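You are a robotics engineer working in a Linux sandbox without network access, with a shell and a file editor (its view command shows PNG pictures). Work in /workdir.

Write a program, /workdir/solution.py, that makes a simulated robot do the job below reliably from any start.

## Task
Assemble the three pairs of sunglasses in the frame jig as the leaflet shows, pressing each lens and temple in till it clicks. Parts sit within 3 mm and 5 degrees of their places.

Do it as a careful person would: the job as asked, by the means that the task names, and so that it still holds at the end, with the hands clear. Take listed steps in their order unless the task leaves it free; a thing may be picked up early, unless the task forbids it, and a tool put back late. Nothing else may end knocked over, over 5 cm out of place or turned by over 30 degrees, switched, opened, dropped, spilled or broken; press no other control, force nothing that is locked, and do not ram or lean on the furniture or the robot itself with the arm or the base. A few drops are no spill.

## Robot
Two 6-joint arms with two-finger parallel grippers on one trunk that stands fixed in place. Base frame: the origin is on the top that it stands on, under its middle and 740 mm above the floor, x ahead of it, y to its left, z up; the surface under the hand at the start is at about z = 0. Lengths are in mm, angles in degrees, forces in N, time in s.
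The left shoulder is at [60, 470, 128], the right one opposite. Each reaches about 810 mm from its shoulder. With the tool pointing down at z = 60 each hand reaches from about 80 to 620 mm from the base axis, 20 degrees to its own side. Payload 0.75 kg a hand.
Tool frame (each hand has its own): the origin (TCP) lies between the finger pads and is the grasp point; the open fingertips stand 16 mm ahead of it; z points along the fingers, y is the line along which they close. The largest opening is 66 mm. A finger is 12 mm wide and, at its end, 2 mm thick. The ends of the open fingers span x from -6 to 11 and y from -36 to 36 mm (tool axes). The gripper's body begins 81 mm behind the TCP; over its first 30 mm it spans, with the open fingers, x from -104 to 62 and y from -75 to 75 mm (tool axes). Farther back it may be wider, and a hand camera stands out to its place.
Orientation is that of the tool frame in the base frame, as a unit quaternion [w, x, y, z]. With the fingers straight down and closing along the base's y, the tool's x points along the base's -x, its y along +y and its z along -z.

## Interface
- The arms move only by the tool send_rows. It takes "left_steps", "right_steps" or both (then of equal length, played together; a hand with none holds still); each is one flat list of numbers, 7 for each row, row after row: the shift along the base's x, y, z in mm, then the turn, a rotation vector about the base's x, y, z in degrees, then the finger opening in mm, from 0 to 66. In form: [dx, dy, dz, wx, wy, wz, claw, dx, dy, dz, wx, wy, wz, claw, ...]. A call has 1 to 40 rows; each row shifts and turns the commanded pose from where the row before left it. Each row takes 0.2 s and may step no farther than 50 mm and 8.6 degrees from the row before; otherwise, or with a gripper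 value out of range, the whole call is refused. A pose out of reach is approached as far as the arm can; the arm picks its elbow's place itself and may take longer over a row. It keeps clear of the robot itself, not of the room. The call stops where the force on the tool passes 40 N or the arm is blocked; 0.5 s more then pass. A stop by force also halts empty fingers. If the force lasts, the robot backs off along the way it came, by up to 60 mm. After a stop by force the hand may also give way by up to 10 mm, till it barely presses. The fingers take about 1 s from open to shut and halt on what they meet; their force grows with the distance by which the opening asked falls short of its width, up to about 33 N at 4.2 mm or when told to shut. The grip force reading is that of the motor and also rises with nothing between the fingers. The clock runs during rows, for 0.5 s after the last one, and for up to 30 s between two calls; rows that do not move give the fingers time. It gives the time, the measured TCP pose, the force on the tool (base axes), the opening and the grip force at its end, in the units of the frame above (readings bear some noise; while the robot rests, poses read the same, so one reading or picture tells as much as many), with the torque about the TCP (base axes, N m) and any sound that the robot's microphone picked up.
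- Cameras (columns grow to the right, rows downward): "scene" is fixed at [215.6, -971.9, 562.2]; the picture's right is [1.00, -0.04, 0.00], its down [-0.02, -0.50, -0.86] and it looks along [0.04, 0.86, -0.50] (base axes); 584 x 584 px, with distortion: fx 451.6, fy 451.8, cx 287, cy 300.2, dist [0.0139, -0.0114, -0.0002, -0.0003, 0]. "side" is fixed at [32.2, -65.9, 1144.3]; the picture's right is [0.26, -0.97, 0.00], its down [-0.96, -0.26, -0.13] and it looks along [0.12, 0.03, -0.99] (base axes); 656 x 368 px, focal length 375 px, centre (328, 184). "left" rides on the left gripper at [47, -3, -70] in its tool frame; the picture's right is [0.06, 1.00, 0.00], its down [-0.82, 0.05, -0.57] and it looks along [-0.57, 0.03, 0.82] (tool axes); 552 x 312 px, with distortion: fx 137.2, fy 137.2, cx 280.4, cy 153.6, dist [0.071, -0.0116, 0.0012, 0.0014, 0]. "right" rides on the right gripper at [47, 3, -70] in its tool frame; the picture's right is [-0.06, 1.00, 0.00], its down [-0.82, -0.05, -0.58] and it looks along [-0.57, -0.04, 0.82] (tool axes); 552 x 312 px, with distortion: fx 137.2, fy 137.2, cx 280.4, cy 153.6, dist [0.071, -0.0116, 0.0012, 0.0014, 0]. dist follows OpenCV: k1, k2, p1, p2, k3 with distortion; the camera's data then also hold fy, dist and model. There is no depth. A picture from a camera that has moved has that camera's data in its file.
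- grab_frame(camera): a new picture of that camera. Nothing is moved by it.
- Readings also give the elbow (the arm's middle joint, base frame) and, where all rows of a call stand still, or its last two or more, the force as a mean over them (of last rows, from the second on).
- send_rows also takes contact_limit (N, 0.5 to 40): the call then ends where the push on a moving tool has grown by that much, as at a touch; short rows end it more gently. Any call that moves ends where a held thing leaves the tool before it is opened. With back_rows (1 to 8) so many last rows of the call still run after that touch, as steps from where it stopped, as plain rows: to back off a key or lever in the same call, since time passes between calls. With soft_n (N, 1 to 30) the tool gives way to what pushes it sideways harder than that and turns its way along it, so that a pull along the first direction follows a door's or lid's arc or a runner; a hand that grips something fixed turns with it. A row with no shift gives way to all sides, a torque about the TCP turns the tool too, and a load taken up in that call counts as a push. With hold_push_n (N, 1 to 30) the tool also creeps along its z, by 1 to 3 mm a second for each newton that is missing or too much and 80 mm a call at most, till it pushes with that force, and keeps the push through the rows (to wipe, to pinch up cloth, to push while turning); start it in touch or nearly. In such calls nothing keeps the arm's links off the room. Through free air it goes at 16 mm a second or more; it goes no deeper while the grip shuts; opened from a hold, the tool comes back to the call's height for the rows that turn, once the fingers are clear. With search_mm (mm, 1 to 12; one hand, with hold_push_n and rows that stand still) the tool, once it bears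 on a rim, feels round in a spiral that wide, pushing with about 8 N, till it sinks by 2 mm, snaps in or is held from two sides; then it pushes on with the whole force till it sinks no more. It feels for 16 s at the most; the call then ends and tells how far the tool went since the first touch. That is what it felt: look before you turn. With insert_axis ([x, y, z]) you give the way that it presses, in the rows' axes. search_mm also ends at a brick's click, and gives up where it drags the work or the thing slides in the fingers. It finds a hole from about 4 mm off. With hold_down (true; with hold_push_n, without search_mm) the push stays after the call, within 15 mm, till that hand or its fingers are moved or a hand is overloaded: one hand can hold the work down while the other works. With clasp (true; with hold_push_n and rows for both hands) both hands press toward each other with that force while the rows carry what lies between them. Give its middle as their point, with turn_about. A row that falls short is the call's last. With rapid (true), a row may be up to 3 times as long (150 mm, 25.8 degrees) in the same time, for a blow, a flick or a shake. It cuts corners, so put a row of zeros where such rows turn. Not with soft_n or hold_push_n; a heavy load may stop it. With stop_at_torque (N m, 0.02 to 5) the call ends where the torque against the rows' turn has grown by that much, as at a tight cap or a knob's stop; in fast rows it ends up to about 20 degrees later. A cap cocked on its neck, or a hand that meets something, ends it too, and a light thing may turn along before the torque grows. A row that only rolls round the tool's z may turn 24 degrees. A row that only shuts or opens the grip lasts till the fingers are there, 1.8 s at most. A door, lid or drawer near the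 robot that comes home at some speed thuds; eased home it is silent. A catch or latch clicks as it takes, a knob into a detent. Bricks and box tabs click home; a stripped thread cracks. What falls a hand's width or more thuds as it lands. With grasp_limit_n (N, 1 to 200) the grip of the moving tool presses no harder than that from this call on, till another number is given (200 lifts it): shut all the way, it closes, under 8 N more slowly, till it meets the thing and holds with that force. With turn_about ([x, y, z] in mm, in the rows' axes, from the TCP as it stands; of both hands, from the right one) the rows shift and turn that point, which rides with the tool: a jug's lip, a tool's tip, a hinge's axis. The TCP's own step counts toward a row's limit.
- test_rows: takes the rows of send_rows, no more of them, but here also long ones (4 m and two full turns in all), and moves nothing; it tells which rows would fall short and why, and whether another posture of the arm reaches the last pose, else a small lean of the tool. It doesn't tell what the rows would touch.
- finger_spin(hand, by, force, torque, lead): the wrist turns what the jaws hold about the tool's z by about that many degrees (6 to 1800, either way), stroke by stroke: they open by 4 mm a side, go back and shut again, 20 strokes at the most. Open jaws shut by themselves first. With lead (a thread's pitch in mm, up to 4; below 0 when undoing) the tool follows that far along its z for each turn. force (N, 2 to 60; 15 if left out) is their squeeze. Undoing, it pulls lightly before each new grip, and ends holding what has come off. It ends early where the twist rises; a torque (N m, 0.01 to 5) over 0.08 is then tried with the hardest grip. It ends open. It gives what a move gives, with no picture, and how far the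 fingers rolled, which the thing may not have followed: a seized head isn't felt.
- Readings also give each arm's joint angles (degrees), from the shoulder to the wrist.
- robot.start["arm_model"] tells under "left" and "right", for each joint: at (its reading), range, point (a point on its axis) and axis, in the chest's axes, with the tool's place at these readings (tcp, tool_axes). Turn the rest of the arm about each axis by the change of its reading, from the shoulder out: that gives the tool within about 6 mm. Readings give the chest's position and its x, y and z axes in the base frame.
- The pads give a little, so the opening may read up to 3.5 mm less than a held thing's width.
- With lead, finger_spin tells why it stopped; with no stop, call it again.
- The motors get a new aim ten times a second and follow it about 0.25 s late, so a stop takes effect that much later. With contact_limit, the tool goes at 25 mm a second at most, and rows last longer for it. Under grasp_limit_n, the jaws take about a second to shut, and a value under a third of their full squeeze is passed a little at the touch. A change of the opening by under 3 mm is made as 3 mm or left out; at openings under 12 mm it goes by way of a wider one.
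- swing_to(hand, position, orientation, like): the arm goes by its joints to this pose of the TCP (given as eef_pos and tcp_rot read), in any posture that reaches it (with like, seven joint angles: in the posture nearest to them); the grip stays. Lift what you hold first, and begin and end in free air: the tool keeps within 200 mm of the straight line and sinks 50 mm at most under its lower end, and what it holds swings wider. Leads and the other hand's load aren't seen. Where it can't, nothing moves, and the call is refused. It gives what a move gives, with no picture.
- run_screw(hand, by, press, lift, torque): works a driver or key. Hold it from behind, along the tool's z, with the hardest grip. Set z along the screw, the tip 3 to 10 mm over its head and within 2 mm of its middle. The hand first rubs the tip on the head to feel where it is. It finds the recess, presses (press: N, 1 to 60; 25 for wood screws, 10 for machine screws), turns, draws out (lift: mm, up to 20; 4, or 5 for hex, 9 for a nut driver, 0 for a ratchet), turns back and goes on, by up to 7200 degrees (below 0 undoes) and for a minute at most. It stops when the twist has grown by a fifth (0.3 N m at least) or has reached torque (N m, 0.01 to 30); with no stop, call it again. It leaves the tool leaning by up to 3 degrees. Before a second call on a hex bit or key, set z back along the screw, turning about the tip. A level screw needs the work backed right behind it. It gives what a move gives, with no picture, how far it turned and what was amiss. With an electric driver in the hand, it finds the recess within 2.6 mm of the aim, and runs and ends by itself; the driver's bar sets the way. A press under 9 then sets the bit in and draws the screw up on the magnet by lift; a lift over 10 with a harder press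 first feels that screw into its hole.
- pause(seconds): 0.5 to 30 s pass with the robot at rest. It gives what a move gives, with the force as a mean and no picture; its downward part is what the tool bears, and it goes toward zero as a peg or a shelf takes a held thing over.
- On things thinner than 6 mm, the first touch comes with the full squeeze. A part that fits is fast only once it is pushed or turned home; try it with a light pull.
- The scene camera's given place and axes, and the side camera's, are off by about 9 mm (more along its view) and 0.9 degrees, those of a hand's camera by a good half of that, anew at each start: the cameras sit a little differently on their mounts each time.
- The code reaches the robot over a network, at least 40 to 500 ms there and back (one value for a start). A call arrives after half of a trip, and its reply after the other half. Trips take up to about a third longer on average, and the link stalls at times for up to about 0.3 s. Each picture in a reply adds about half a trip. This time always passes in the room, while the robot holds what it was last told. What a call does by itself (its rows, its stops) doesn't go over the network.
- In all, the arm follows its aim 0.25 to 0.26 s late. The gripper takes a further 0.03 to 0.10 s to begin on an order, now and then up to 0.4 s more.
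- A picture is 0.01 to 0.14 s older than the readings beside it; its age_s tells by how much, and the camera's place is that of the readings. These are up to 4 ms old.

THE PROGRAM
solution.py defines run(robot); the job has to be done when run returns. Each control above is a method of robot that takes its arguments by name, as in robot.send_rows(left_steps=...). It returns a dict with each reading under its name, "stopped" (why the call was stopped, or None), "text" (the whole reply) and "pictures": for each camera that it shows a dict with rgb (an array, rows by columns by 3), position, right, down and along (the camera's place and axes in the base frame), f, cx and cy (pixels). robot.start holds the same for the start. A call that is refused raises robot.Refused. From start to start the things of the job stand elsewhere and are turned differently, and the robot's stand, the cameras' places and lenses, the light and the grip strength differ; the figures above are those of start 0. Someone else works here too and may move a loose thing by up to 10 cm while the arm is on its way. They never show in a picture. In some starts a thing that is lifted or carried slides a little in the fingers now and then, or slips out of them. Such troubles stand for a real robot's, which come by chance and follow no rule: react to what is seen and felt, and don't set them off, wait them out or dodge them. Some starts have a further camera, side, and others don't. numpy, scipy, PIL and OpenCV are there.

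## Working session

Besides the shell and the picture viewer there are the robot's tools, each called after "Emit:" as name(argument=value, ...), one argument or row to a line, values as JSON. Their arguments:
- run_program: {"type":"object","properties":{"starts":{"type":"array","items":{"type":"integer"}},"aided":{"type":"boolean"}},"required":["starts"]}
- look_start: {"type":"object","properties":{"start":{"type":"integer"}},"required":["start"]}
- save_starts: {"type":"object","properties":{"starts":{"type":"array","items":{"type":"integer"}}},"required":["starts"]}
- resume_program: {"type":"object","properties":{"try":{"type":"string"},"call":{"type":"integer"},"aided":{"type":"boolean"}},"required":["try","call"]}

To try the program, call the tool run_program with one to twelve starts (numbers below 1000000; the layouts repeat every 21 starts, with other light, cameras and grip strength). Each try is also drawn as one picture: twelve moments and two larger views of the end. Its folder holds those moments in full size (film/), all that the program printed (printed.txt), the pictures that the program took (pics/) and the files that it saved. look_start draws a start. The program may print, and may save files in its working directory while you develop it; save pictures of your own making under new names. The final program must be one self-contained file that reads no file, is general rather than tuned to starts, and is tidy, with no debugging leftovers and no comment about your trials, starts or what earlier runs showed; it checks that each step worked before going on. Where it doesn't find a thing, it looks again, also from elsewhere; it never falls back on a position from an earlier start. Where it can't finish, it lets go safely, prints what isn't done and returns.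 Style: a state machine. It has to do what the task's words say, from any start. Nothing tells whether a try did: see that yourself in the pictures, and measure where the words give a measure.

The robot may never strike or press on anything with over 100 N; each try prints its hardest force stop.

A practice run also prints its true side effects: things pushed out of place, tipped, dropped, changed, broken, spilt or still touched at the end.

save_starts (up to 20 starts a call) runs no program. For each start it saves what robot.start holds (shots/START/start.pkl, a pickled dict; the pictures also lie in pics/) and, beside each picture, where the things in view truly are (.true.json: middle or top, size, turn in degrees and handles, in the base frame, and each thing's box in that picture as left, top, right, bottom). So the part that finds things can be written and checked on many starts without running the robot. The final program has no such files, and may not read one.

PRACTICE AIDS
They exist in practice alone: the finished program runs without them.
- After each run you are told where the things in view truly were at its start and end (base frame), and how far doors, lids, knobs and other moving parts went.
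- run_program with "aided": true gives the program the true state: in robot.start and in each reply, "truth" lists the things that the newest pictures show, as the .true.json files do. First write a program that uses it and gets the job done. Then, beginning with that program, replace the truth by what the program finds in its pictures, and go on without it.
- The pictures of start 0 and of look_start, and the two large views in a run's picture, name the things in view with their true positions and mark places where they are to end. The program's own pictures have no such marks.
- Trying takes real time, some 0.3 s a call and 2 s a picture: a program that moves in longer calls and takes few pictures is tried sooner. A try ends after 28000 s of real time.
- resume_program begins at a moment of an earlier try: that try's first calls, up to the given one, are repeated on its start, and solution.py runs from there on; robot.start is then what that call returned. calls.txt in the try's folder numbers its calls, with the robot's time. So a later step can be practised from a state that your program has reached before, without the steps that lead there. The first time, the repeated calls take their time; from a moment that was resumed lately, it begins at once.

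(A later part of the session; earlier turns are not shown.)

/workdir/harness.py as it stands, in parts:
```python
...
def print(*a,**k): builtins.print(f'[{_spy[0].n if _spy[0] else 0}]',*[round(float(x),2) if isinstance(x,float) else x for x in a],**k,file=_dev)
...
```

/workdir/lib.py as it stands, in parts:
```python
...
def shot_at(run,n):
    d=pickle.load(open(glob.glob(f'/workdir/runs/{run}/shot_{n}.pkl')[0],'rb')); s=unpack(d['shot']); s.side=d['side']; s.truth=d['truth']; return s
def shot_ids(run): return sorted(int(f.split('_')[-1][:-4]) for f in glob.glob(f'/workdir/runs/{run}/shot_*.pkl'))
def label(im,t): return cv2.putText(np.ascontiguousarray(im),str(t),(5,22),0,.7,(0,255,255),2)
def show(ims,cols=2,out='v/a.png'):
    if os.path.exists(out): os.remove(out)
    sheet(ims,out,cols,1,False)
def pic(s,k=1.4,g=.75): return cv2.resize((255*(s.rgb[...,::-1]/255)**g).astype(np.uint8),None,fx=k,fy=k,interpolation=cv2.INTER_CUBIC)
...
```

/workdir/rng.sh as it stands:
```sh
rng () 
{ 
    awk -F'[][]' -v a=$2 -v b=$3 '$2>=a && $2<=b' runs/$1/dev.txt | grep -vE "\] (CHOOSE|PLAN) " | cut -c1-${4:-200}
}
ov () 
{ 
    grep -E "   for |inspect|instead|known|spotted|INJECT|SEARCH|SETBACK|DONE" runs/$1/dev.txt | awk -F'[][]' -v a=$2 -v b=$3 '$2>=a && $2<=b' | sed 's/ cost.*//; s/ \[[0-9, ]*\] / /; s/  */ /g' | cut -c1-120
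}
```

```bash
cd /workdir && cat src/g_finding.py src/h_handling.py
```

```text
# ---------------------------------------------------------------- finding the fixtures and the parts

WORKPLACE = (-330, 340), (-540, 470)
FIXTURES = {"rest": (REST, 1), "tray": (TRAY, -1), "holder": (HOLDER, -1)}


def blend(chart, shots, height, images):
    """Mean of the images' values at the cells, near cameras counting more; 0 where none sees the cell."""
    total, weights = 0, 1e-3
    for shot, image in zip(shots, images):
        values, seen = chart.view(shot, height, image)
        weight = seen * (300 / norm(chart.points(height) - shot.pose[:3, 3])) ** 6
        total, weights = total + weight * values, weights + weight
    return total / weights


def covered(points, pose, corners, margin):
    """Whether points lie over a box, seen from above."""
    local = carry(inverse(pose), points)[..., :2]
    return ((local > corners[:, :2].min(0) - margin) & (local < corners[:, :2].max(0) + margin)).all(-1)


def find_fixtures(shots):
    """The leaflet, the front rest, the lens tray and the temple holder, as far as they are seen."""
    chart, pale = Chart(*WORKPLACE, 3.0), [np.float32(paleness(shot.rgb)) for shot in shots]
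    cells = chart.points(0)
    taken = covered(cells, np.eye(4), JIG_PLATE, 2)
    points, weights = edge_stamp(LEAFLET[0] * [15, 1, 1], 12)
    foot = points[:, 0] < 30
    score, yaw = chart.sweep([blend(chart, shots, 0, pale) * ~taken], [(points[foot], weights[foot])], np.arange(-20, 21))
    _, pose = chart.peaks(np.where(cells[..., 0] > JIG_PLATE[:, 0].max(), score, -1), yaw, 1, 30)[0]
    found = {"leaflet": (pose @ ry(LEAFLET_LEAN), LEAFLET)}
    taken |= covered(cells, pose, LEAFLET[0] * [60, 1.1, 1], 2)
    for name, (pieces, side) in FIXTURES.items():
        layer = np.where(taken, -1, blend(chart, shots, pieces[0][:, 2].max(), pale))
        score, yaw = chart.sweep([layer], [edge_stamp(pieces[0], 9)], np.arange(-90, 90, 2))
        score, pose = chart.peaks(np.where(side * cells[..., 1] > 0, score, -1), yaw, 1, 30)[0]
        if score > 0.4:
            found[name] = fit_fixture(pieces, shots, pose).pose, pieces
            taken |= covered(cells, found[name][0], pieces[0], 2)
    return found


def fit_fixture(pieces, shots, pose):
    plate = Model(pieces[:1], "pale", spacing=6.0)
    return fit(lambda at, reach: [group for shot in shots for group in plate.observe(shot, at, reach)],
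               pose, information(10, 10, 0.01, 0.01, 0.01, 5), (4, 3, 2, 1))


def tinted(rgb, colour):
    """For each pixel, how much it has the tint of a pair's lenses, or of any pair's, judged against the mat's colour."""
    red, light, blue = np.moveaxis(np.log((rgb + 4) / (np.median(np.r_[rgb[is_mat(rgb)], [(50, 90, 60)]], axis=0) + 4)), -1, 0)
    red, blue = red - light, blue - light
    misfit = {"red": np.hypot((red - 0.47) / 0.15, (blue - 0.31) / 0.1) + np.maximum(light + 0.2, 0) / 0.15,
              "brown": np.maximum(0.9 - red + blue, 0) / 0.25 + np.maximum(red - 1.35, 0) / 0.15,
              "black": np.hypot((red - 1.66 * blue - 0.15) / 0.08, blue / 0.25) + np.maximum(light + 0.15, 0) / 0.15}
    return np.exp(-0.5 * misfit.get(colour, np.min(list(misfit.values()), axis=0)) ** 2)


def disc(shot, distance, radius):
    """A kernel that covers a radius (mm) in a picture taken from some distance."""
    return cv2.getStructuringElement(cv2.MORPH_ELLIPSE, (2 * min(int(radius * shot.focal[0] / distance), 39) + 3,) * 2)


def cues(shot, distance, part):
    """For each pixel, how much it looks like a given part, and how much like a plug."""
    rgb = cv2.GaussianBlur(shot.rgb, None, 1.2 if part.kind == "lens" else 0.6)
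    if part.kind == "lens":
        light = rgb[..., 1] * is_mat(rgb)
        shaded = (1 - light / (cv2.morphologyEx(light, cv2.MORPH_CLOSE, np.ones_like(disc(shot, distance, 26))) + 1)) * is_mat(rgb)
        like = np.float32(np.maximum(tinted(rgb, part.colour), np.clip(4 * shaded - 0.4, 0, 0.85) * (part.colour not in ("red", "brown"))))
        like = cv2.morphologyEx(cv2.GaussianBlur(like, None, 1), cv2.MORPH_OPEN, disc(shot, distance, 4))
        return np.dstack([like, 0 * like])
    kernel = disc(shot, distance, 10)
    light, green, mat = rgb[..., 1].copy(), greenness(rgb), is_mat(rgb)
    ground_light, ground_green = (cv2.morphologyEx(image, cv2.MORPH_CLOSE, kernel) for image in (light, green))
    bare = mat & (green > 0.7 * np.median(np.r_[green[mat], 40]))
    darker = 1.5 * (1 - light / (ground_light + 1)) * ~bare
    faded = 1.2 * (1 - green / np.maximum(ground_green, 1)) * (ground_green > 0.12 * ground_light + 4)
    dark = np.clip(np.maximum(darker, faded), 0, 1)
    metal = np.clip(3 * rgb.min(-1) / np.percentile(np.r_[light[mat], 120], 60) - 1.5, 0, 1)
    return np.float32(np.dstack([dark, dark * metal]))


def showing(shots, points, count=4):
    """The pictures that show most of the points from near by."""
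    worth = [shot.shows(points).mean() / norm(points.mean(0) - shot.pose[:3, 3]) for shot in shots]
    return [shots[k] for k in np.argsort(worth)[::-1][:count] if worth[k] > 0.35 * max(worth)]


def screened(shots, fixtures):
    """The pictures, with a note of what the fixtures hide."""
    for shot in shots:
        shot.surface = np.zeros(shot.free.shape, np.uint8)
        for name, (pose, pieces) in fixtures.items():
            for height in (250,) if name == "leaflet" else (12, 18, 23, 28, 34):
                slices = [np.maximum(piece, [-np.inf, -np.inf, height % 250]) for piece in pieces if piece[:, 2].max() >= height]
                shot.surface = np.maximum(shot.surface, height * shot.cover(slices, pose))
    return shots


def without(shots, parts, margin=1):
    """The pictures with some parts masked out."""
    shots = [copy.copy(shot) for shot in shots]
    for shot, part in itertools.product(shots, parts):
        shot.free = shot.free & 1 - shot.cover(part.model.pieces, part.pose, margin)
    return shots


def seek(part, shots, axes, spreads, floor=None):
    """Coarse pose at which a part's stamp matches the pictures, and how well, by a narrowing random search.

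    The part is shifted along the given axes and turned about them.
    """
    random, (points, weights) = np.random.default_rng(0), part.stamp
    arms, distances = carry(inverse(axes) @ part.pose, points), [norm(part.middle - shot.pose[:3, 3]) for shot in shots]
    images = [cues(shot, distance, part) for shot, distance in zip(shots, distances)]
    mean, covariance = np.zeros(6), np.diag(np.square(spreads))
    for blur in np.geomspace(4.0, 1.5, 9):
        steps = random.multivariate_normal(mean, covariance, 500)
        spins = Rotation.from_rotvec(steps[:, 3:], degrees=True).as_matrix()
        points = carry(axes, arms @ spins.transpose(0, 2, 1) + steps[:, None, :3])
        total, count = 0.2 * np.array([0.3, 0]), 0.2
        for shot, image, distance in zip(shots, images, distances):
            pixels = shot.pixels(points)
            seen = shot.sees(pixels, points[..., 2])[..., None]
            total = total + seen * shot.sample(pixels, cv2.GaussianBlur(image, None, blur * shot.focal[0] / distance))
            count = count + seen
        match = (total / count * weights).sum((1, 2))
        score = match - 0.002 * norm(steps / spreads) ** 2
        if floor is not None:
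            score -= 0.01 * np.abs((points[..., 2] - floor(points))[:, weights[:, 0] > 0].min(1) - 2.5)
        best = steps[np.argsort(-score)[:40]]
        mean, covariance = best.mean(0), 1.2 * np.cov(best.T, ddof=0) + np.outer(best.mean(0) - mean, best.mean(0) - mean)
    return axes @ nudged(np.eye(4), mean) @ inverse(axes) @ part.pose, float(np.sort(match)[-20])


def fit_part(part, shots, pose, prior, widths=(3, 2, 1, 0.7)):
    return fit(lambda at, reach: [g for shot in shots for g in part.model.observe(shot, at, reach)], pose, prior, widths)


def lying(side, face):
    """Pose of a temple that lies along x on level ground; face is 1 where its left face is on top."""
    return shift(-70, 0, 2.5) @ ry(90) @ rz(90 * face) @ rz(-10 * side)


def redness(part, shots):
    """How much redder than the mat a part is, glare left out."""
    points = carry(part.pose, part.spine[part.spine[:, 2] > 16] if part.kind == "temple" else part.spine)
    colours = [shot.sample(shot.pixels(points)[None])[0][shot.shows(points)] for shot in shots]
    colours, mat = (np.concatenate(found + [np.ones((1, 3))]) for found in (colours, [s.rgb[is_mat(s.rgb)] for s in shots]))
    colours = colours[colours.min(1) <= np.percentile(colours.min(1), 60)]
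    return np.log((np.median(colours, axis=0) + 3) / (np.median(mat, axis=0) + 3)) @ [1, -1, 0]


def twin(part):
    """The part of the other hand that lies closest to a lens or a temple."""
    other = Part(part.kind, part.pose, -part.side)
    if part.kind == "temple":
        spin = Rotation.align_vectors(part.points - part.middle, other.spine - other.spine.mean(0))[0].as_matrix()
        other.pose = frame(spin, part.middle - spin @ other.spine.mean(0))
    return other


def variants(part):
    """Other ways in which a lens or a temple may lie at about the same place."""
    if part.kind == "temple":
        return [Part("temple", part.pose @ rz(roll), part.side, part.colour) for roll in range(45, 360, 45)] + [
            Part("temple", part.pose @ rz(180), -part.side, part.colour)]
    return [Part("lens", shift(*part.middle) @ rz(yaw), side, part.colour) for yaw in range(0, 360, 40) for side in (1, -1)]


def examine(part, shots, floor):
    """Fits a part to pictures of the place where it is thought to lie."""
    coarse, match = seek(part, shots, shift(*part.middle), np.array([6, 6, 6, 7, 7, 5.0]), floor)
    found = fit_part(part, shots, coarse, information(4, 4, 4, 5, 5, 5), (2, 1.5, 1, 0.7))
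    if part.kind == "lens":
        flat = shift(*found.pose[:2, 3], floor(carry(found.pose, part.spine)).max()) @ rz(heading(found.pose[:3, 0]))
        flat = fit_part(part, shots, flat, information(4, 4, 0.5, 0.5, 0.5, 5))
        found = flat if flat.score > found.score - 0.06 else found
    part.pose = found.pose
    part.quality = found.score * match - 0.015 * max((part.points[:, 2] - floor(part.points)).min() - 10, 0)
    return part


def leftness(part, shots):
    """By how much the left one of a pair fits the pictures better than the right one."""
    return sum(each.side * fit_part(each, shots, each.pose, information(4, 4, 4, 5, 5, 5), (2, 1, 0.7, 0.5, 0.5)).score
               for each in (part, twin(part)))


def spot(shape, shots, floor, area=WORKPLACE, count=10):
    """Whatever in the pictures looks like a given part, the likeliest first."""
    kind, chart, heights = shape.kind, Chart(*area, 2.0), (3, 12, 22, 36)
    images = [cues(shot, max(shot.pose[2, 3], 100), shape) for shot in shots]
    layers = [[cv2.GaussianBlur(blend(chart, shots, height, [image[..., k].copy() for image in images]), None, 0.8)
               for k in range(2 if kind == "temple" else 1)] for height in heights]
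    spotted = []
    for rest in [lying(shape.side, 1), lying(shape.side, -1)] if kind == "temple" else [np.eye(4)]:
        stamps = [(carry(rest, shape.stamp[0])[weights != 0, :2], weights[weights != 0]) for weights in shape.stamp[1].T]
        peaks = [(score, shift(z=height - 3) @ pose) for height, layer in zip(heights, layers)
                 for score, pose in chart.peaks(*chart.sweep(layer, stamps, np.arange(0, 360, 5)), count, 10)]
        tried = []
        for score, pose in sorted(peaks, key=lambda peak: -peak[0]):
            if score > 0.25 and all(norm(difference(pose, other) * [1, 1, 0, 0, 0, 1]) > 18 for other in tried):
                tried.append(pose)
                part = Part(kind, pose @ rest, shape.side, shape.colour)
                spotted.append(examine(part, showing(shots, part.points), floor))
    distinct = []
    for part in sorted(spotted, key=lambda part: -part.quality):
        if overlap(part, distinct) < 0.45:
            distinct.append(part)
    return distinct


def overlap(part, others):
    """Share of a part that lies where others lie, seen from above."""
    if not others:
        return 0.0
    tree = cKDTree(np.concatenate([other.points for other in others]) * [1, 1, 0.3])
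    return np.mean(tree.query(part.points * [1, 1, 0.3])[0] < 5)
# ---------------------------------------------------------------- looking closely

def survey(room, arm, swing):
    """Pictures of the arm's side of the workplace from above."""
    shots, arm.claw = [], OPEN
    for k, y in enumerate((40, 180, 320) if arm.sign > 0 else (-80, -210, -340, -470)):
        for x in (-110, 110)[::(-1) ** k]:
            q = first_reached(arm, [arm.viewpoint((x, y, 0), 280, -arm.sign * (90 - swing), tilt) for tilt in range(0, 50, 10)])
            if q is not None:
                room.go(arm, q)
                shots.append(arm.look())
    return shots


def sights(room, arm, points, distance, count):
    """Joints for some free views of points, from directions well apart."""
    middle, floor, gauge = points.mean(0), room.relief(), room.gauge(arm)
    along = heading(np.linalg.svd((points - middle)[:, :2], full_matrices=False)[2][0])
    camera, options = arm.foresee(np.eye(4)), []
    for yaw, tilt, farther in itertools.product((90, 60, 120, -90, -60, -120), (-25, 0, 20, 38, 52), (1, 1.35)):
        tool = arm.viewpoint(middle, distance * farther, along + yaw, tilt)
        q = arm.joints(tool)
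        if q is None:
            continue
        camera.pose = tool @ arm.camera
        rays = points + np.linspace(0.12, 0.9, 10)[:, None, None] * (camera.pose[:3, 3] - points)
        shown = np.mean(camera.shows(points) & (rays[..., 2] > floor(rays)).all(0))
        if shown > 0.5 and gauge(arm.body(q)).min() > 16:
            options.append((q, unit(camera.pose[:3, 3] - middle), 3 * shown - 2 * farther))
    chosen = []
    while options and len(chosen) < count:
        last = chosen[-1][0] if chosen else arm.q
        worth = [value - effort(last, q) / 300 + 2 * min([norm(way - other[1]) for other in chosen] + [0.8 if chosen else 0.5 * way[2]])
                 for q, way, value in options]
        chosen.append(options.pop(int(np.argmax(worth))))
    return [q for q, _, _ in chosen]


def close_ups(room, arm, points, distance, count):
    shots = []
    for q in sights(room, arm, points, distance, count):
        room.go(arm, q)
        shots.append(arm.look())
    return shots


def held_within(tool, pose, spreads):
    """Prior for the pose of a held part, from its spreads about the pads in the tool's axes."""
    axes, lever = tool[:3, :3], pose[:3, 3] - carry(tool, PADS)
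    steps = np.block([[axes, np.radians(np.cross(axes.T, lever)).T], [np.zeros((3, 3)), axes]]) * spreads
    return np.linalg.inv(steps @ steps.T)


def measure_load(room, arm, settled):
    """Measures how a part sits between the fingers. Once settled, it is taken to have slid only if that shows clearly."""
    shot, part = arm.look(), arm.load
    shots, pose = without([shot], [other for other in room.parts if other is not part]), shot.tool @ inverse(arm.grip)
    found = fit_part(part, shots, pose, held_within(shot.tool, pose, [2, 0.6, 2, 2, 4, 2]), (6, 4, 2, 1, 0.7))
    still = fit_part(part, shots, pose, held_within(shot.tool, pose, [0.2, 0.1, 0.2, 0.2, 0.4, 0.2]), (1.5, 1, 0.7))
    print('   in hand', shot.n, found.score, still.score, found.count, arm.opening, difference(inverse(shot.tool) @ found.pose, inverse(arm.grip)))  # dev
    part.quality = max(found.score, still.score)
    if still.score > found.score - 0.1 * (settled or part.kind == "lens"):
        found = still
    arm.grip, part.pose = inverse(found.pose) @ shot.tool, found.pose
    return shot


def register(room, shot, front):
    """The small step from the jig's frame to that of the arm that took a picture of a seated front."""
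    shot, = without([shot], [part for part in room.parts if part.kind == "temple" or not part.done], 2)
    shot.free &= 1 - shot.cover(SEATS, np.eye(4), 1)
    found = fit_part(front, [shot], front.pose, information(1.5, 1.5, 1.2, 0.3, 0.3, 0.3))
    print('   front', shot.n, found.score, found.count, difference(found.pose, front.pose))  # dev
    if found.score < 0.5:
        front.known, front.looks = False, 0
        raise Setback("the front is not seen in its seat")
    return found.pose @ inverse(front.pose)


def measure_plug(room, arm, front, watched):
    """Measures how the arm holds a temple, with both cameras if it is watched; gives the step to the arm's frame."""
    temple, shots = arm.load, [arm.look()]
    temple.pose = arm.pose @ inverse(arm.grip)
    step = register(room, shots[0], front)
    if watched:
        shot = arm.other.look()
        shot.free &= 1 - shot.cover(fingers(arm.opening), arm.pose, 3)
        shot.pose = step @ inverse(register(room, shot, front)) @ shot.pose
        shots.append(shot)
    stem = Model(temple.model.pieces[2:])
    found = fit(lambda at, reach: [group for shot in shots for group in stem.observe(shot, at, reach)],
                temple.pose, held_within(arm.pose, temple.pose, [1.5, 0.6, 1.5, 1, 2.5, 1]), (4, 2.5, 1.5, 1, 0.7))
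    print('   plug', found.score, found.count, difference(found.pose, temple.pose), inverse(found.pose)[:3, :3] @ (shots[-1].pose[:3, 3] - found.pose[:3, 3]))  # dev
    if found.score < 0.75:
        raise Setback("a temple does not sit in the fingers as it should")
    arm.grip, temple.pose = inverse(found.pose) @ arm.pose, found.pose
    temple.leftness += 3 * leftness(temple, shots[1:])
    return step
```

```bash
cd /workdir && ls runs/052_start92 | grep -v shot_ | grep -v snap_ | head; cat > t77.py <<'EOF'
from lib import *
import sys
for run,a,b in (('052_start92',1056,1090),('052_start104',825,836)):
    print([n for n in shot_ids(run) if a<=n<=b])
ims=[label(pic(shot_at('052_start92',n),1.2),n) for n in shot_ids('052_start92') if 786<=n<=797][:4]
ims+=[label(pic(shot_at('052_start104',n),1.2),n) for n in shot_ids('052_start104') if 826<=n<=836][:4]
show(ims)
EOF
python t77.py
```

```text
calls.txt
dev.txt
film
film.png
log.pkl
pics
printed.txt
snaps.txt
solution.py
[1060, 1062, 1064, 1066, 1068, 1070, 1072, 1074, 1078, 1080, 1082, 1084, 1086, 1088]
[825, 829, 831, 833, 835]
```

View /workdir/v/a.png

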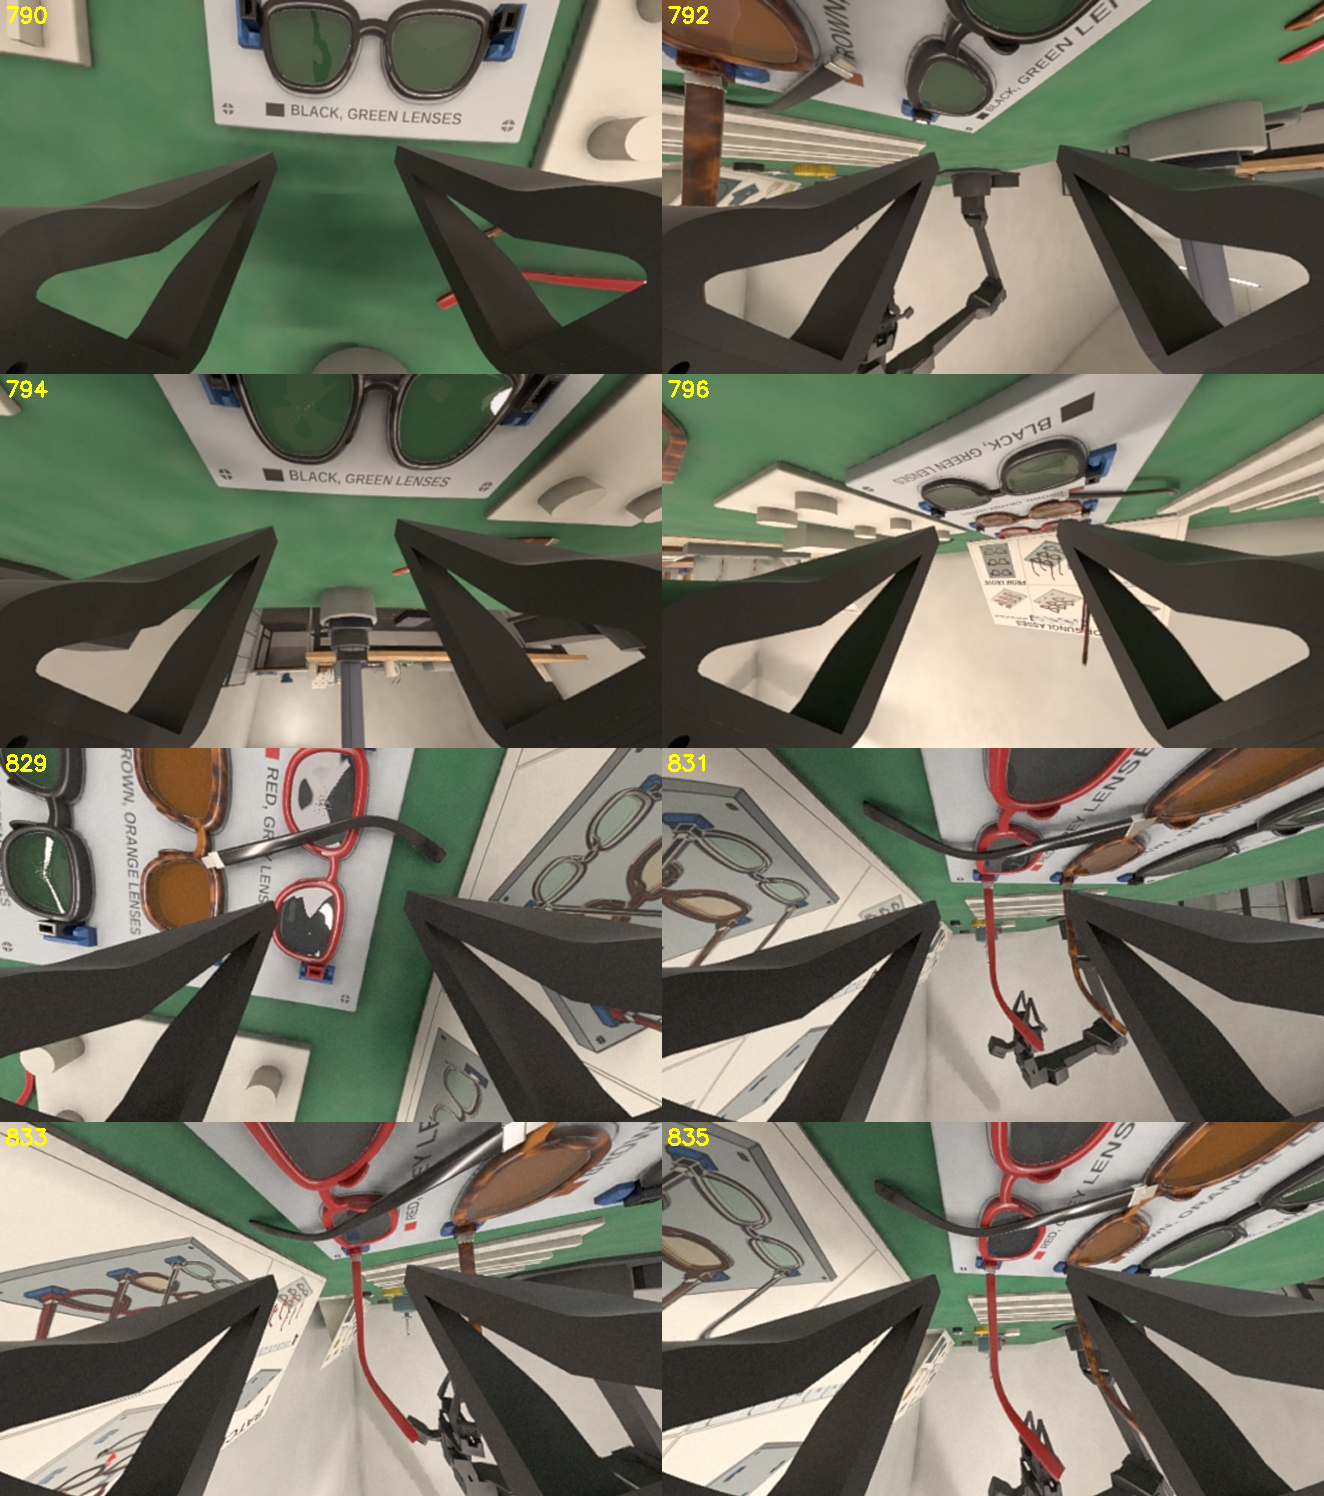

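```bash
cd /workdir && cat > t77.py <<'EOF'
from lib import *
import sys
run='052_start104'
ims=[label(pic(shot_at(run,n),1.2),n) for n in shot_ids(run) if 720<=n<=740][:8]
show(ims)
EOF
python t77.py; . ./rng.sh; rng 052_start86 1000 1130 170 | grep -vE "descend|   F " | head -70
```

```text
[1000]    in hand 1000 0.98 0.69 78 6.6 [-3.67  0.12  0.16  0.98 -5.55  0.66]
[1006]    front 1006 0.99 73 [ 0.2  -0.18 -0.17 -0.17 -0.08 -0.23]
[1007]    front 1007 0.93 174 [ 0.51 -0.09 -0.26 -0.1   0.1  -0.02]
[1007]    plug 0.98 175 [ 0.36  1.51  1.15 -0.21 -0.32  0.65] [-135.81   26.4    39.85]
[1007]    leftness -2.76
[1007]    over [-0.38 -1.67 -7.6  -0.03  0.99 -1.18]
[1012]    mouth [-0.62  0.45 -0.29]
[1013]    in [ 0.01 -0.9   0.1 ]
[1014]    in [-0.3  -0.71 -0.8 ]
[1015]    in [-0.14 -0.82 -2.21]
[1029]    in hand 1029 1.0 0.62 83 6.6 [-4.7   0.39 -0.44  0.38 -7.71  0.81]
[1035]    front 1035 0.97 69 [ 0.46 -0.03 -0.38 -0.14 -0.09 -0.13]
[1036]    front 1036 0.94 168 [ 0.46  0.32 -0.16 -0.06  0.16 -0.05]
[1036]    plug 0.99 179 [ 0.34  2.74  0.99  0.17 -0.3  -0.14] [-136.48   21.11   37.49]
[1036]    leftness -3.16
[1036]    over [-0.22 -3.11 -8.01 -0.12  0.44  0.39]
[1039]    in hand 1039 1.0 1.0 71 6.6 [ 0.06  0.36  0.99 -0.15 -1.07  0.1 ]
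[1045]    front 1045 0.98 67 [ 0.35 -0.02 -0.26 -0.17 -0.14 -0.04]
[1046]    front 1046 0.93 164 [ 0.52  0.41 -0.17 -0.05  0.09  0.02]
[1046]    plug 0.99 182 [ 0.16 -0.19  0.1  -0.13 -0.18 -0.21] [-136.98   24.18   37.99]
[1046]    leftness -3.66
[1046]    over [-0.34  0.09 -6.56  0.14 -0.03  0.4 ]
[1050]    mouth [-0.88 -0.86  0.46]
[1053]    in hand 1053 1.0 0.99 69 6.6 [ 0.09  0.77  1.04 -0.52 -0.59  0.17]
[1057]    front 1057 0.98 64 [ 0.38 -0.13 -0.31 -0.21 -0.13 -0.06]
[1058]    front 1058 0.95 167 [ 0.55  0.31 -0.15 -0.05  0.13 -0.01]
[1058]    plug 0.99 182 [ 0.14 -0.04  0.03 -0.11 -0.12 -0.4 ] [-136.37   24.09   37.09]
[1058]    leftness -4.13
[1058]    over [ 0.3   0.11 -7.46  0.33 -0.01  0.4 ]
[1067]    mouth [-0.01 -0.08 -0.44]
[1068]    in [ 0.58 -0.05  0.64]
[1069]    in [ 0.57 -0.06  0.44]
[1070]    in [ 0.46 -0.07  0.24]
[1095]    in hand 1095 0.98 0.44 69 6.6 [ -4.75   1.09  -1.67   0.56 -12.22   1.36]
[1095] SETBACK the temple did not click ['  File "solution.py", line 1785, in run', '    state = state()']
[1095] RECOVER t 1654.6 cpu 97.13
[1099] SET_DOWN t 1664.4 cpu 98.43
[1099]    place [ -90.   -150.     53.52] 180.0
[1101]    in hand 1101 0.99 0.85 94 6.6 [-6.48 -1.06  2.66 -0.19 -4.1  -1.03]
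[1106] INSPECT t 1679.9 cpu 100.12
[1114]    inspect brown temple -1 [1108, 1110, 1112, 1114] 0.28 [-165.06 -158.58    6.34] moved 45.59
[1114]    instead 0.77 [-274.21 -359.9    20.45]
[1114] INSPECT t 1699.1 cpu 104.87
[1122]    inspect brown temple -1 [1116, 1118, 1120, 1122] 0.23 [-285.75 -390.38    9.26] moved 34.46
[1122]    instead 0.48 [-161.57 -520.88   11.05]
[1122] INSPECT t 1722.2 cpu 110.48
[1128]    inspect brown temple -1 [1124, 1126, 1128] 0.29 [-159.26 -547.86    3.83] moved 28.03
[1128]    instead 0.74 [-208.24 -691.65   17.23]
[1128]    known 0.87 -4.06 1
[1128] SETBACK the brown pair's right temple cannot be gripped ['  File "solution.py", line 1785, in run', '    state = state()']
[1128] RECOVER t 1742.2 cpu 115.65
[1130] INSPECT t 1749.5 cpu 115.66
[1130] SEARCH t 1749.5 cpu 115.95
```

View /workdir/v/a.png

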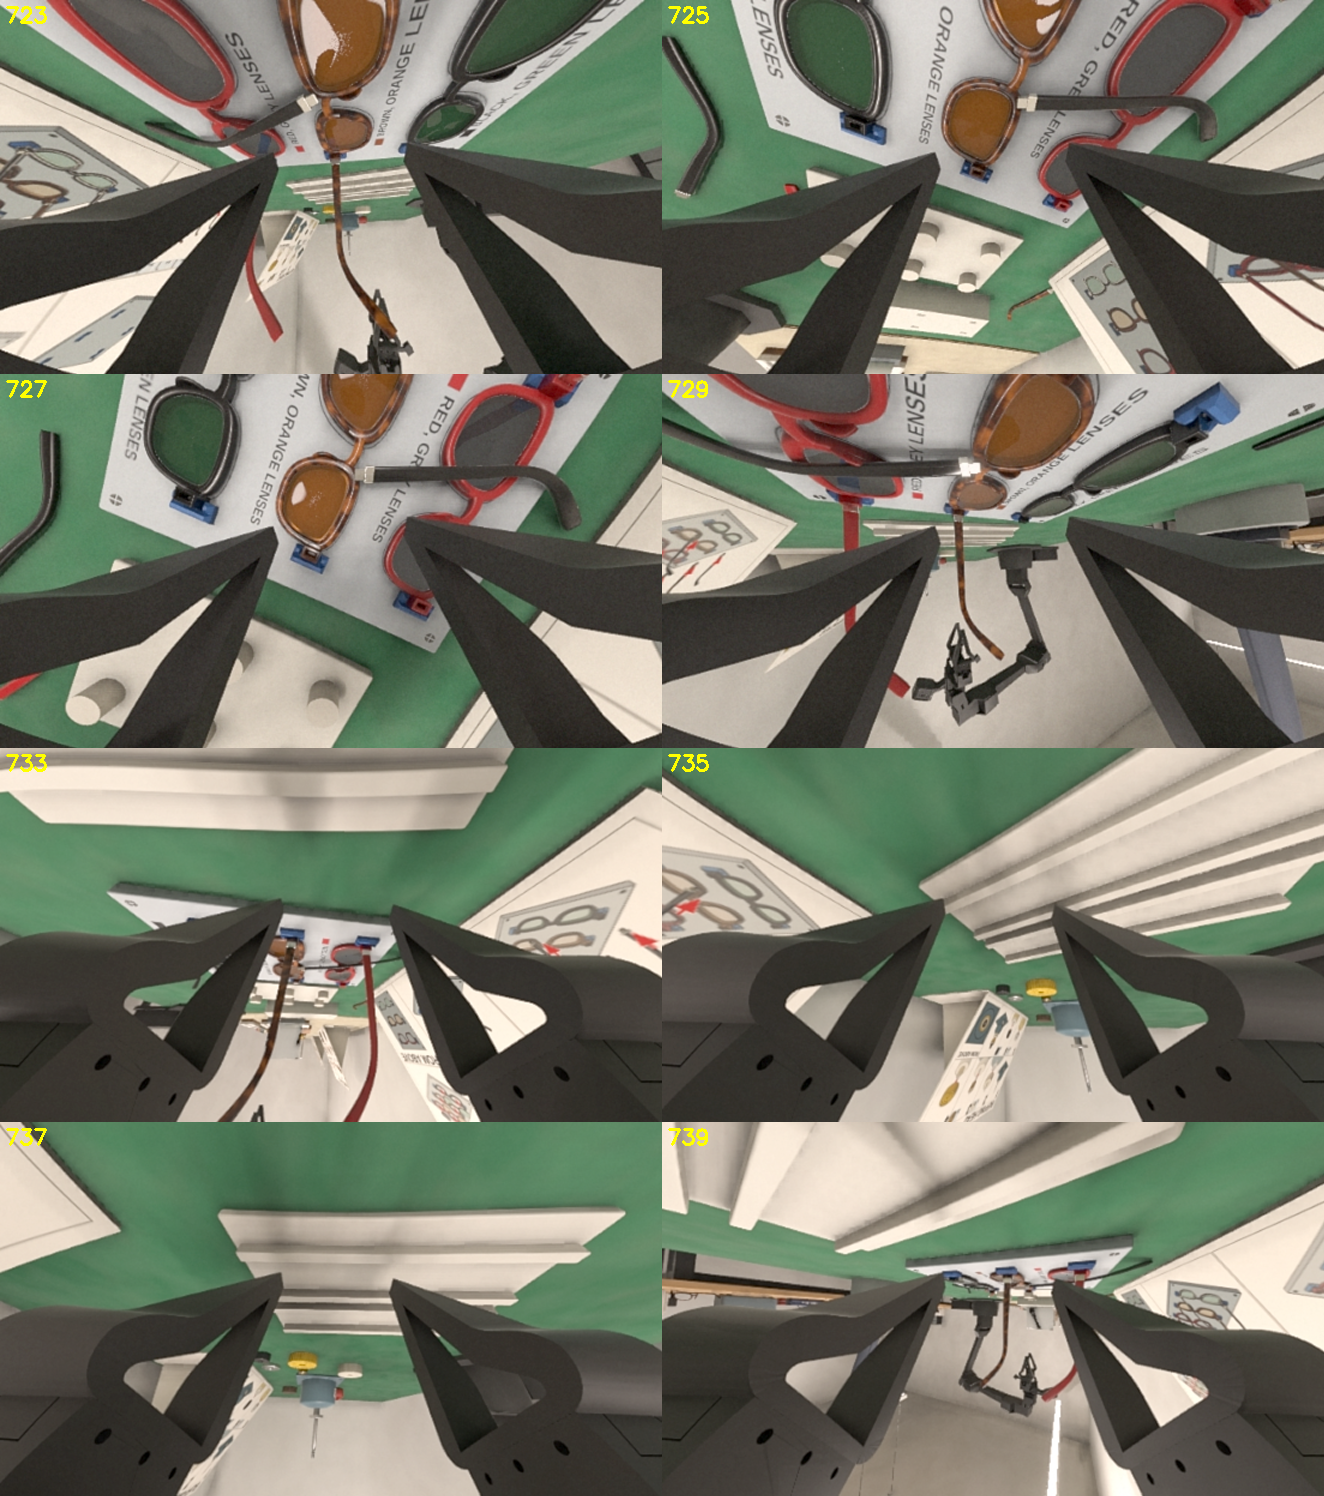

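```bash
cd /workdir && cat plug.py; . ./rng.sh; rng 052_start86 940 1095 150 | grep -E "   F |over|mouth|   in \[|in hand" | head -64
```

```text
import sys,re,glob
for d in sorted(glob.glob(f'runs/{sys.argv[1]}')):
    print('==',d); cur=''; go=False
    for l in open(d+'/dev.txt'):
        go|='   over' in l
        if not go or not re.match(r'\[\d+\]',l): continue
        n=re.match(r'\[(\d+)\]',l).group(1)
        v=re.findall(r'\[([-\d\. ]+)\]',l)
        f=lambda s,k=3:'('+','.join('%.1f'%float(x) for x in s.split()[:k])+')'
        if 'DONE' in l or 'SETBACK' in l: print(cur,'=>',l.split(']',1)[1][:36].strip()); cur=''
        elif '   over' in l:
            if cur: print(cur)
            cur=n+' '; k=0; o=f(v[1],6)
            x=list(map(float,v[1].split()))
            if (x[0]**2+x[1]**2)**.5>2.5 or (x[3]**2+x[4]**2)**.5>2.5 or abs(x[5])>4: cur+='o'+o
        elif '   mouth' in l: cur+='m'+f(v[1])
        elif '   in [' in l: cur+=' i'+f(v[1])
        elif '   F ' in l:
            k+=1
            if k==2 or 'True' in l: cur+=' F'+l.split()[2]+f(v[1])
[942]    over [-0.33  0.18 -7.86  0.59  0.    0.46]
[947]    mouth [-0.47  0.52  0.16]
[948]    in [ 0.07 -1.08 -0.06]
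[949]    in [ 0.49 -0.5  -0.85]
[950]    in [ 0.82 -0.15 -1.14]
[951]    F 3 [ 0.35 -1.83 -5.32 -1.27  0.65 -1.03] [1.9, 2.4, 2.9] 6.6 False
[952]    F 6 [ 0.38 -1.8  -5.49 -1.14  0.53 -1.02] [-1.3, 0.2, 8.9] 6.6 False
[953]    F 9 [ 0.03 -1.97 -5.6  -1.21  0.82 -1.14] [-1.7, 0.4, 12.7] 6.6 False
[954]    F 12 [ 0.25 -2.03 -5.73 -1.28  0.68 -1.13] [-0.7, 1.6, 15.4] 6.6 False
[955]    F 15 [ 0.63 -1.96 -5.75 -1.42  0.56 -1.46] [1.8, 2.2, 18.0] 6.6 False
[956]    F 18 [ 1.   -1.87 -5.86 -1.46  0.56 -1.73] [1.6, 0.5, 22.7] 6.6 False
[957]    F 21 [ 1.02 -1.83 -5.85 -1.42  0.41 -1.68] [2.1, 4.0, 25.3] 6.6 False
[958]    F 24 [ 0.94 -3.71 -8.51 -2.17  0.56 -2.19] [0.9, 1.9, 28.1] 6.6 False
[960]    F 3 [ 0.82 -3.08 -8.01 -2.15  1.01 -2.64] [1.2, -1.0, 8.4] 6.6 False
[961]    F 6 [ 0.74 -3.08 -8.11 -2.16  0.98 -2.67] [0.5, 0.0, 11.5] 6.6 False
[962]    F 9 [ 0.5  -3.25 -8.26 -2.33  1.04 -2.8 ] [-0.6, 0.3, 14.4] 6.6 False
[963]    F 12 [-0.02 -3.94 -8.66 -2.44  1.14 -3.18] [-1.5, 0.4, 16.4] 6.3 False
[965]    F 3 [-0.19 -3.84 -8.24 -2.64  1.38 -3.09] [-0.2, 0.5, 7.6] 6.3 False
[966]    F 6 [ 0.07 -3.53 -8.28 -2.45  1.56 -3.59] [2.7, 0.5, 11.9] 6.3 False
[967]    F 9 [ 0.06 -3.55 -8.47 -2.46  1.57 -3.59] [0.7, 1.1, 14.1] 6.3 False
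[968]    F 12 [ 0.34 -3.6  -8.45 -2.76  1.57 -4.06] [1.4, 3.2, 17.0] 6.3 False
[969]    F 15 [ 0.58 -3.5  -8.54 -2.75  1.22 -4.08] [1.5, 2.8, 21.4] 6.3 False
[973]    in hand 973 0.98 0.82 67 6.3 [-2.42  0.38  2.    0.3  -5.02  0.78]
[980]    over [-0.59 -1.43 -8.23  1.91  0.07 -0.1 ]
[984]    mouth [ 0.12  0.25 -0.07]
[985]    in [ 0.45 -0.79 -0.42]
[986]    in [ 0.6  -0.47 -0.82]
[987]    in [ 0.81 -0.26 -0.82]
[988]    F 3 [ 0.69  0.42 -1.03 -1.32  0.14 -0.67] [0.0, 0.8, 7.9] 6.3 False
[989]    F 6 [-0.28 -1.19 -5.32 -1.89  0.21 -0.54] [1.5, 1.1, 8.9] 6.3 False
[990]    F 9 [-0.31 -1.26 -5.43 -1.98  0.27 -0.7 ] [0.9, 2.0, 11.2] 6.3 False
[991]    F 12 [-0.55 -1.98 -5.59 -2.21  0.36 -0.9 ] [0.1, 1.1, 14.3] 6.3 False
[992]    F 15 [-0.03 -1.76 -5.66 -2.11  0.13 -0.97] [0.9, 0.4, 19.1] 6.3 False
[993]    F 18 [ 0.1  -1.73 -5.65 -2.07  0.1  -1.04] [2.3, 1.6, 20.9] 6.3 False
[994]    F 21 [ 0.24 -1.82 -5.82 -2.29  0.1  -1.31] [0.7, 3.0, 24.5] 6.3 False
[995]    F 24 [ 0.43 -1.95 -6.21 -2.33  0.02 -1.36] [2.2, 3.4, 27.9] 6.3 False
[996]    F 27 [-0.33 -4.84 -9.53 -3.    0.12 -1.71] [-2.2, -0.3, 27.1] 6.6 False
[1000]    in hand 1000 0.98 0.69 78 6.6 [-3.67  0.12  0.16  0.98 -5.55  0.66]
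[1007]    over [-0.38 -1.67 -7.6  -0.03  0.99 -1.18]
[1012]    mouth [-0.62  0.45 -0.29]
[1013]    in [ 0.01 -0.9   0.1 ]
[1014]    in [-0.3  -0.71 -0.8 ]
[1015]    in [-0.14 -0.82 -2.21]
[1016]    F 3 [-0.36 -1.24 -5.25 -0.56 -0.64  0.73] [0.3, 0.3, 6.2] 6.3 False
[1017]    F 6 [-0.37 -1.15 -5.32 -0.47 -0.46  0.56] [-0.6, 0.0, 9.0] 6.3 False
[1018]    F 9 [-0.3  -1.17 -5.39 -0.4  -0.4   0.4 ] [3.6, 2.1, 13.3] 6.3 False
[1019]    F 12 [-0.34 -1.35 -5.49 -0.37 -0.18  0.14] [0.5, 1.9, 16.3] 6.3 False
[1020]    F 15 [-0.31 -1.52 -5.57 -0.34 -0.37  0.35] [3.5, 3.0, 19.0] 6.3 False
[1021]    F 18 [-0.44 -1.56 -5.76 -0.31 -0.37 -0.05] [-0.8, 2.4, 18.5] 6.3 False
[1022]    F 21 [-0.57 -1.58 -5.76 -0.33 -0.31 -0.18] [1.6, 3.2, 25.5] 6.3 False
[1023]    F 24 [-0.46 -1.7  -5.87 -0.37 -0.31 -0.23] [3.1, 4.9, 27.0] 6.3 False
[1024]    F 27 [-0.51 -3.51 -7.27 -0.83 -0.39 -0.17] [0.6, 0.9, 26.9] 6.6 False
[1025]    F 30 [ -0.25  -5.92 -10.74  -1.34  -0.68  -0.38] [3.4, 2.4, 29.5] 6.6 False
[1029]    in hand 1029 1.0 0.62 83 6.6 [-4.7   0.39 -0.44  0.38 -7.71  0.81]
[1036]    over [-0.22 -3.11 -8.01 -0.12  0.44  0.39]
[1039]    in hand 1039 1.0 1.0 71 6.6 [ 0.06  0.36  0.99 -0.15 -1.07  0.1 ]
[1046]    over [-0.34  0.09 -6.56  0.14 -0.03  0.4 ]
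[1050]    mouth [-0.88 -0.86  0.46]
[1053]    in hand 1053 1.0 0.99 69 6.6 [ 0.09  0.77  1.04 -0.52 -0.59  0.17]
[1058]    over [ 0.3   0.11 -7.46  0.33 -0.01  0.4 ]
[1067]    mouth [-0.01 -0.08 -0.44]
[1068]    in [ 0.58 -0.05  0.64]
[1069]    in [ 0.57 -0.06  0.44]
[1070]    in [ 0.46 -0.07  0.24]
```

```bash
cd /workdir && cat > t78.py <<'EOF'
import sys,re,glob
for d in sorted(glob.glob('runs/04[4-7]_start*')+glob.glob('runs/052_start*')):
    out=[];lens=[];cur=[];state=None; slid=[]
    for l in open(d+'/dev.txt'):
        m=re.match(r'\[(\d+)\]\s+(.*)',l)
        if not m: continue
        t=m.group(2)
        if t.startswith('PLUG_IN'): state='t'
        if t.startswith('PRESS'): state='l'
        if t.startswith('F '):
            f=int(t.split()[1]); v=[float(x) for x in re.findall(r'\[([-\d\. ]+)\]',t)[0].split()]
            if 'True' in t: (out if state=='t' else lens).append(f)
            elif state=='t' and v[2]<-7.2 and cur and cur[-1][1]>-7.2 and f>12: out.append('s%d'%f)
            cur.append((f,v[2]))
    print(d[5:],'lens',*lens,' temple',*out)
EOF
python t78.py
```

```text
044_start33 lens 12  temple
045_start38 lens 16 16 12 12 12  temple 15 18 15 15 15 15
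045_start40 lens 16 8 20 12  temple 12 18 12
045_start41 lens 20 8 16 20 20 16  temple 15 15 15 18 15 15
045_start48 lens 12 8  temple 12 s24 12 15
045_start52 lens 12 16 12 16 12  temple 15 18 15 15 18 15
045_start54 lens 16  temple
045_start58 lens 16 12 16 12 16  temple 15 15 12 15 12 15
045_start60 lens 12 16 16 16 16  temple 15 15 15 18 15 18
046_start54 lens  temple
047_start64 lens 16 16 12 16 8 8  temple 15 9 15 12 12 15
047_start66 lens 24 12 20 16 12 16  temple 18 18 15 21 15 15
047_start68 lens 12 24 16 16 16 8  temple 18 15 12 18 12 15
047_start69 lens 16 12 12 20 16 16  temple 12 15 15 18 12 12
047_start73 lens 16 12 16 12 16  temple 18 15 15 12 15 12
047_start75 lens 16 16 16 16 16 12  temple 15 15 15 12 12 12
047_start79 lens 12 12 12 12 8  temple 15 21 15 18 12
047_start80 lens 12 16 16 16 8 16  temple 18 15 15 18 15 15
047_start81 lens 12 12 12 16 8 16  temple 15 18 12 18 12 18
047_start82 lens 12 12 16 20 12 16  temple 12 18 18 18 12 18
052_start104 lens 12 12 16 12 16 16  temple 15 15 15 12 15
052_start84 lens 12 12 12 24 20 12  temple 15 12 15 15 18
052_start86 lens 12 8 12 16 16 12  temple 15 12 15 15 s24 s27 s27 s30 s18 12
052_start88 lens 16 12 16 12 12 16  temple 15 15 9 15 9 12
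052_start91 lens 12 12 12 16 20 12  temple 15 18 15 s18 s27 s30 s30 s30 12 15 15
052_start92 lens 16 16 8 20 16 8  temple 12 12 18 15 15
052_start93 lens 12 16 12 16 12 12  temple 12 12 12 15 12 12
052_start95 lens 16 12 20 16 8 16  temple 21 12 21 12 18
052_start97 lens 16 16 12 20 12 16  temple 15 15 15 15 12
052_start98 lens 16 12 16 16 16 16  temple 15 15 15 15 15 15
```

```bash
cd /workdir && . ./rng.sh; rng 052_start86 800 930 120 | grep -E "   F |DONE" | head -14; ov 052_start86 700 1095 | head -40; cat > t77.py <<'EOF'
from lib import *
import sys
run='052_start86'
ims=[label(pic(shot_at(run,n),1.2),n) for n in (941,942,1006,1007,1095) if n in shot_ids(run)]
print([n for n in shot_ids(run) if 930<n<1100])
show(ims)
EOF
python t77.py
```

```text
[847]    F 3 [ 2.28  1.35 -0.35 -0.5   0.35 -0.8 ] [2.6, 1.5, 8.6] 6.3 False
[848]    F 6 [ 2.09  1.62 -0.38 -0.31  0.53 -1.  ] [0.3, -1.1, 9.6] 6.3 False
[867]    F 3 [-0.03 -0.58 -4.46 -1.05  0.1  -1.28] [0.9, 0.5, 7.5] 6.3 False
[868]    F 6 [-0.07 -0.59 -4.58 -1.08  0.36 -1.56] [-1.8, -1.0, 10.2] 6.3 False
[869]    F 9 [ 0.21 -0.19 -4.68 -1.1   0.33 -1.74] [3.5, 0.8, 13.9] 6.3 False
[870]    F 12 [ 0.24 -0.27 -4.86 -1.07  0.3  -1.77] [-1.7, -0.5, 16.4] 6.3 False
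[871]    F 15 [ 0.17 -0.43 -5.9  -1.26  0.27 -1.89] [0.9, -0.1, 19.4] 6.3 True
[874] DONE the red pair's right temple
[731] DONE the brown pair's left temple
[731] for the black pair's left temple : assemble black temple 1 [-204.7 -146.82 2.98] right
[741] INJECT drop black temple 1 [-249.06 -94.82 29.97]
[743] SETBACK injected drop [' File "solution.py", line 1169, in go', ' arm.travel(self.route(arm, arm.reach(goal) if go
[753] inspect black temple 1 0.99 [-232.05 -25.05 3.28] moved 12.32
[753] known 0.61 0.12 -1
[753] for the black pair's left temple : assemble black temple 1 [-232.05 -25.05 3.28] right
[785] DONE the black pair's left temple
[785] for the red pair's right temple : set aside red temple -1 [-202.66 -345.23 2.93] right
[809] inspect red temple -1 1.0 [-185.88 -152.2 3.75] moved 3.96
[809] known 1.75 -0.26 -1
[809] for the red pair's right temple : assemble red temple -1 [-185.88 -152.2 3.75] right
[874] DONE the red pair's right temple
[874] for the brown pair's right temple : assemble brown temple -1 [-146.26 -104.34 3.43] right
[889] INJECT drop brown temple -1 [-155.72 -26.22 61.58]
[891] SETBACK injected drop [' File "solution.py", line 1169, in go', ' arm.travel(self.route(arm, arm.reach(goal) if go
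[901] inspect brown temple -1 0.61 [-130. -89.99 5.54] moved 13.71
[901] known 0.48 0.01 -1
[901] for the brown pair's right temple : assemble brown temple -1 [ -49.76 -407.93 2.28] right
[1095] SETBACK the temple did not click [' File "solution.py", line 1785, in run', ' state = state()']
[935, 941, 942, 973, 979, 980, 1000, 1006, 1007, 1029, 1035, 1036, 1039, 1045, 1046, 1053, 1057, 1058, 1095]
```

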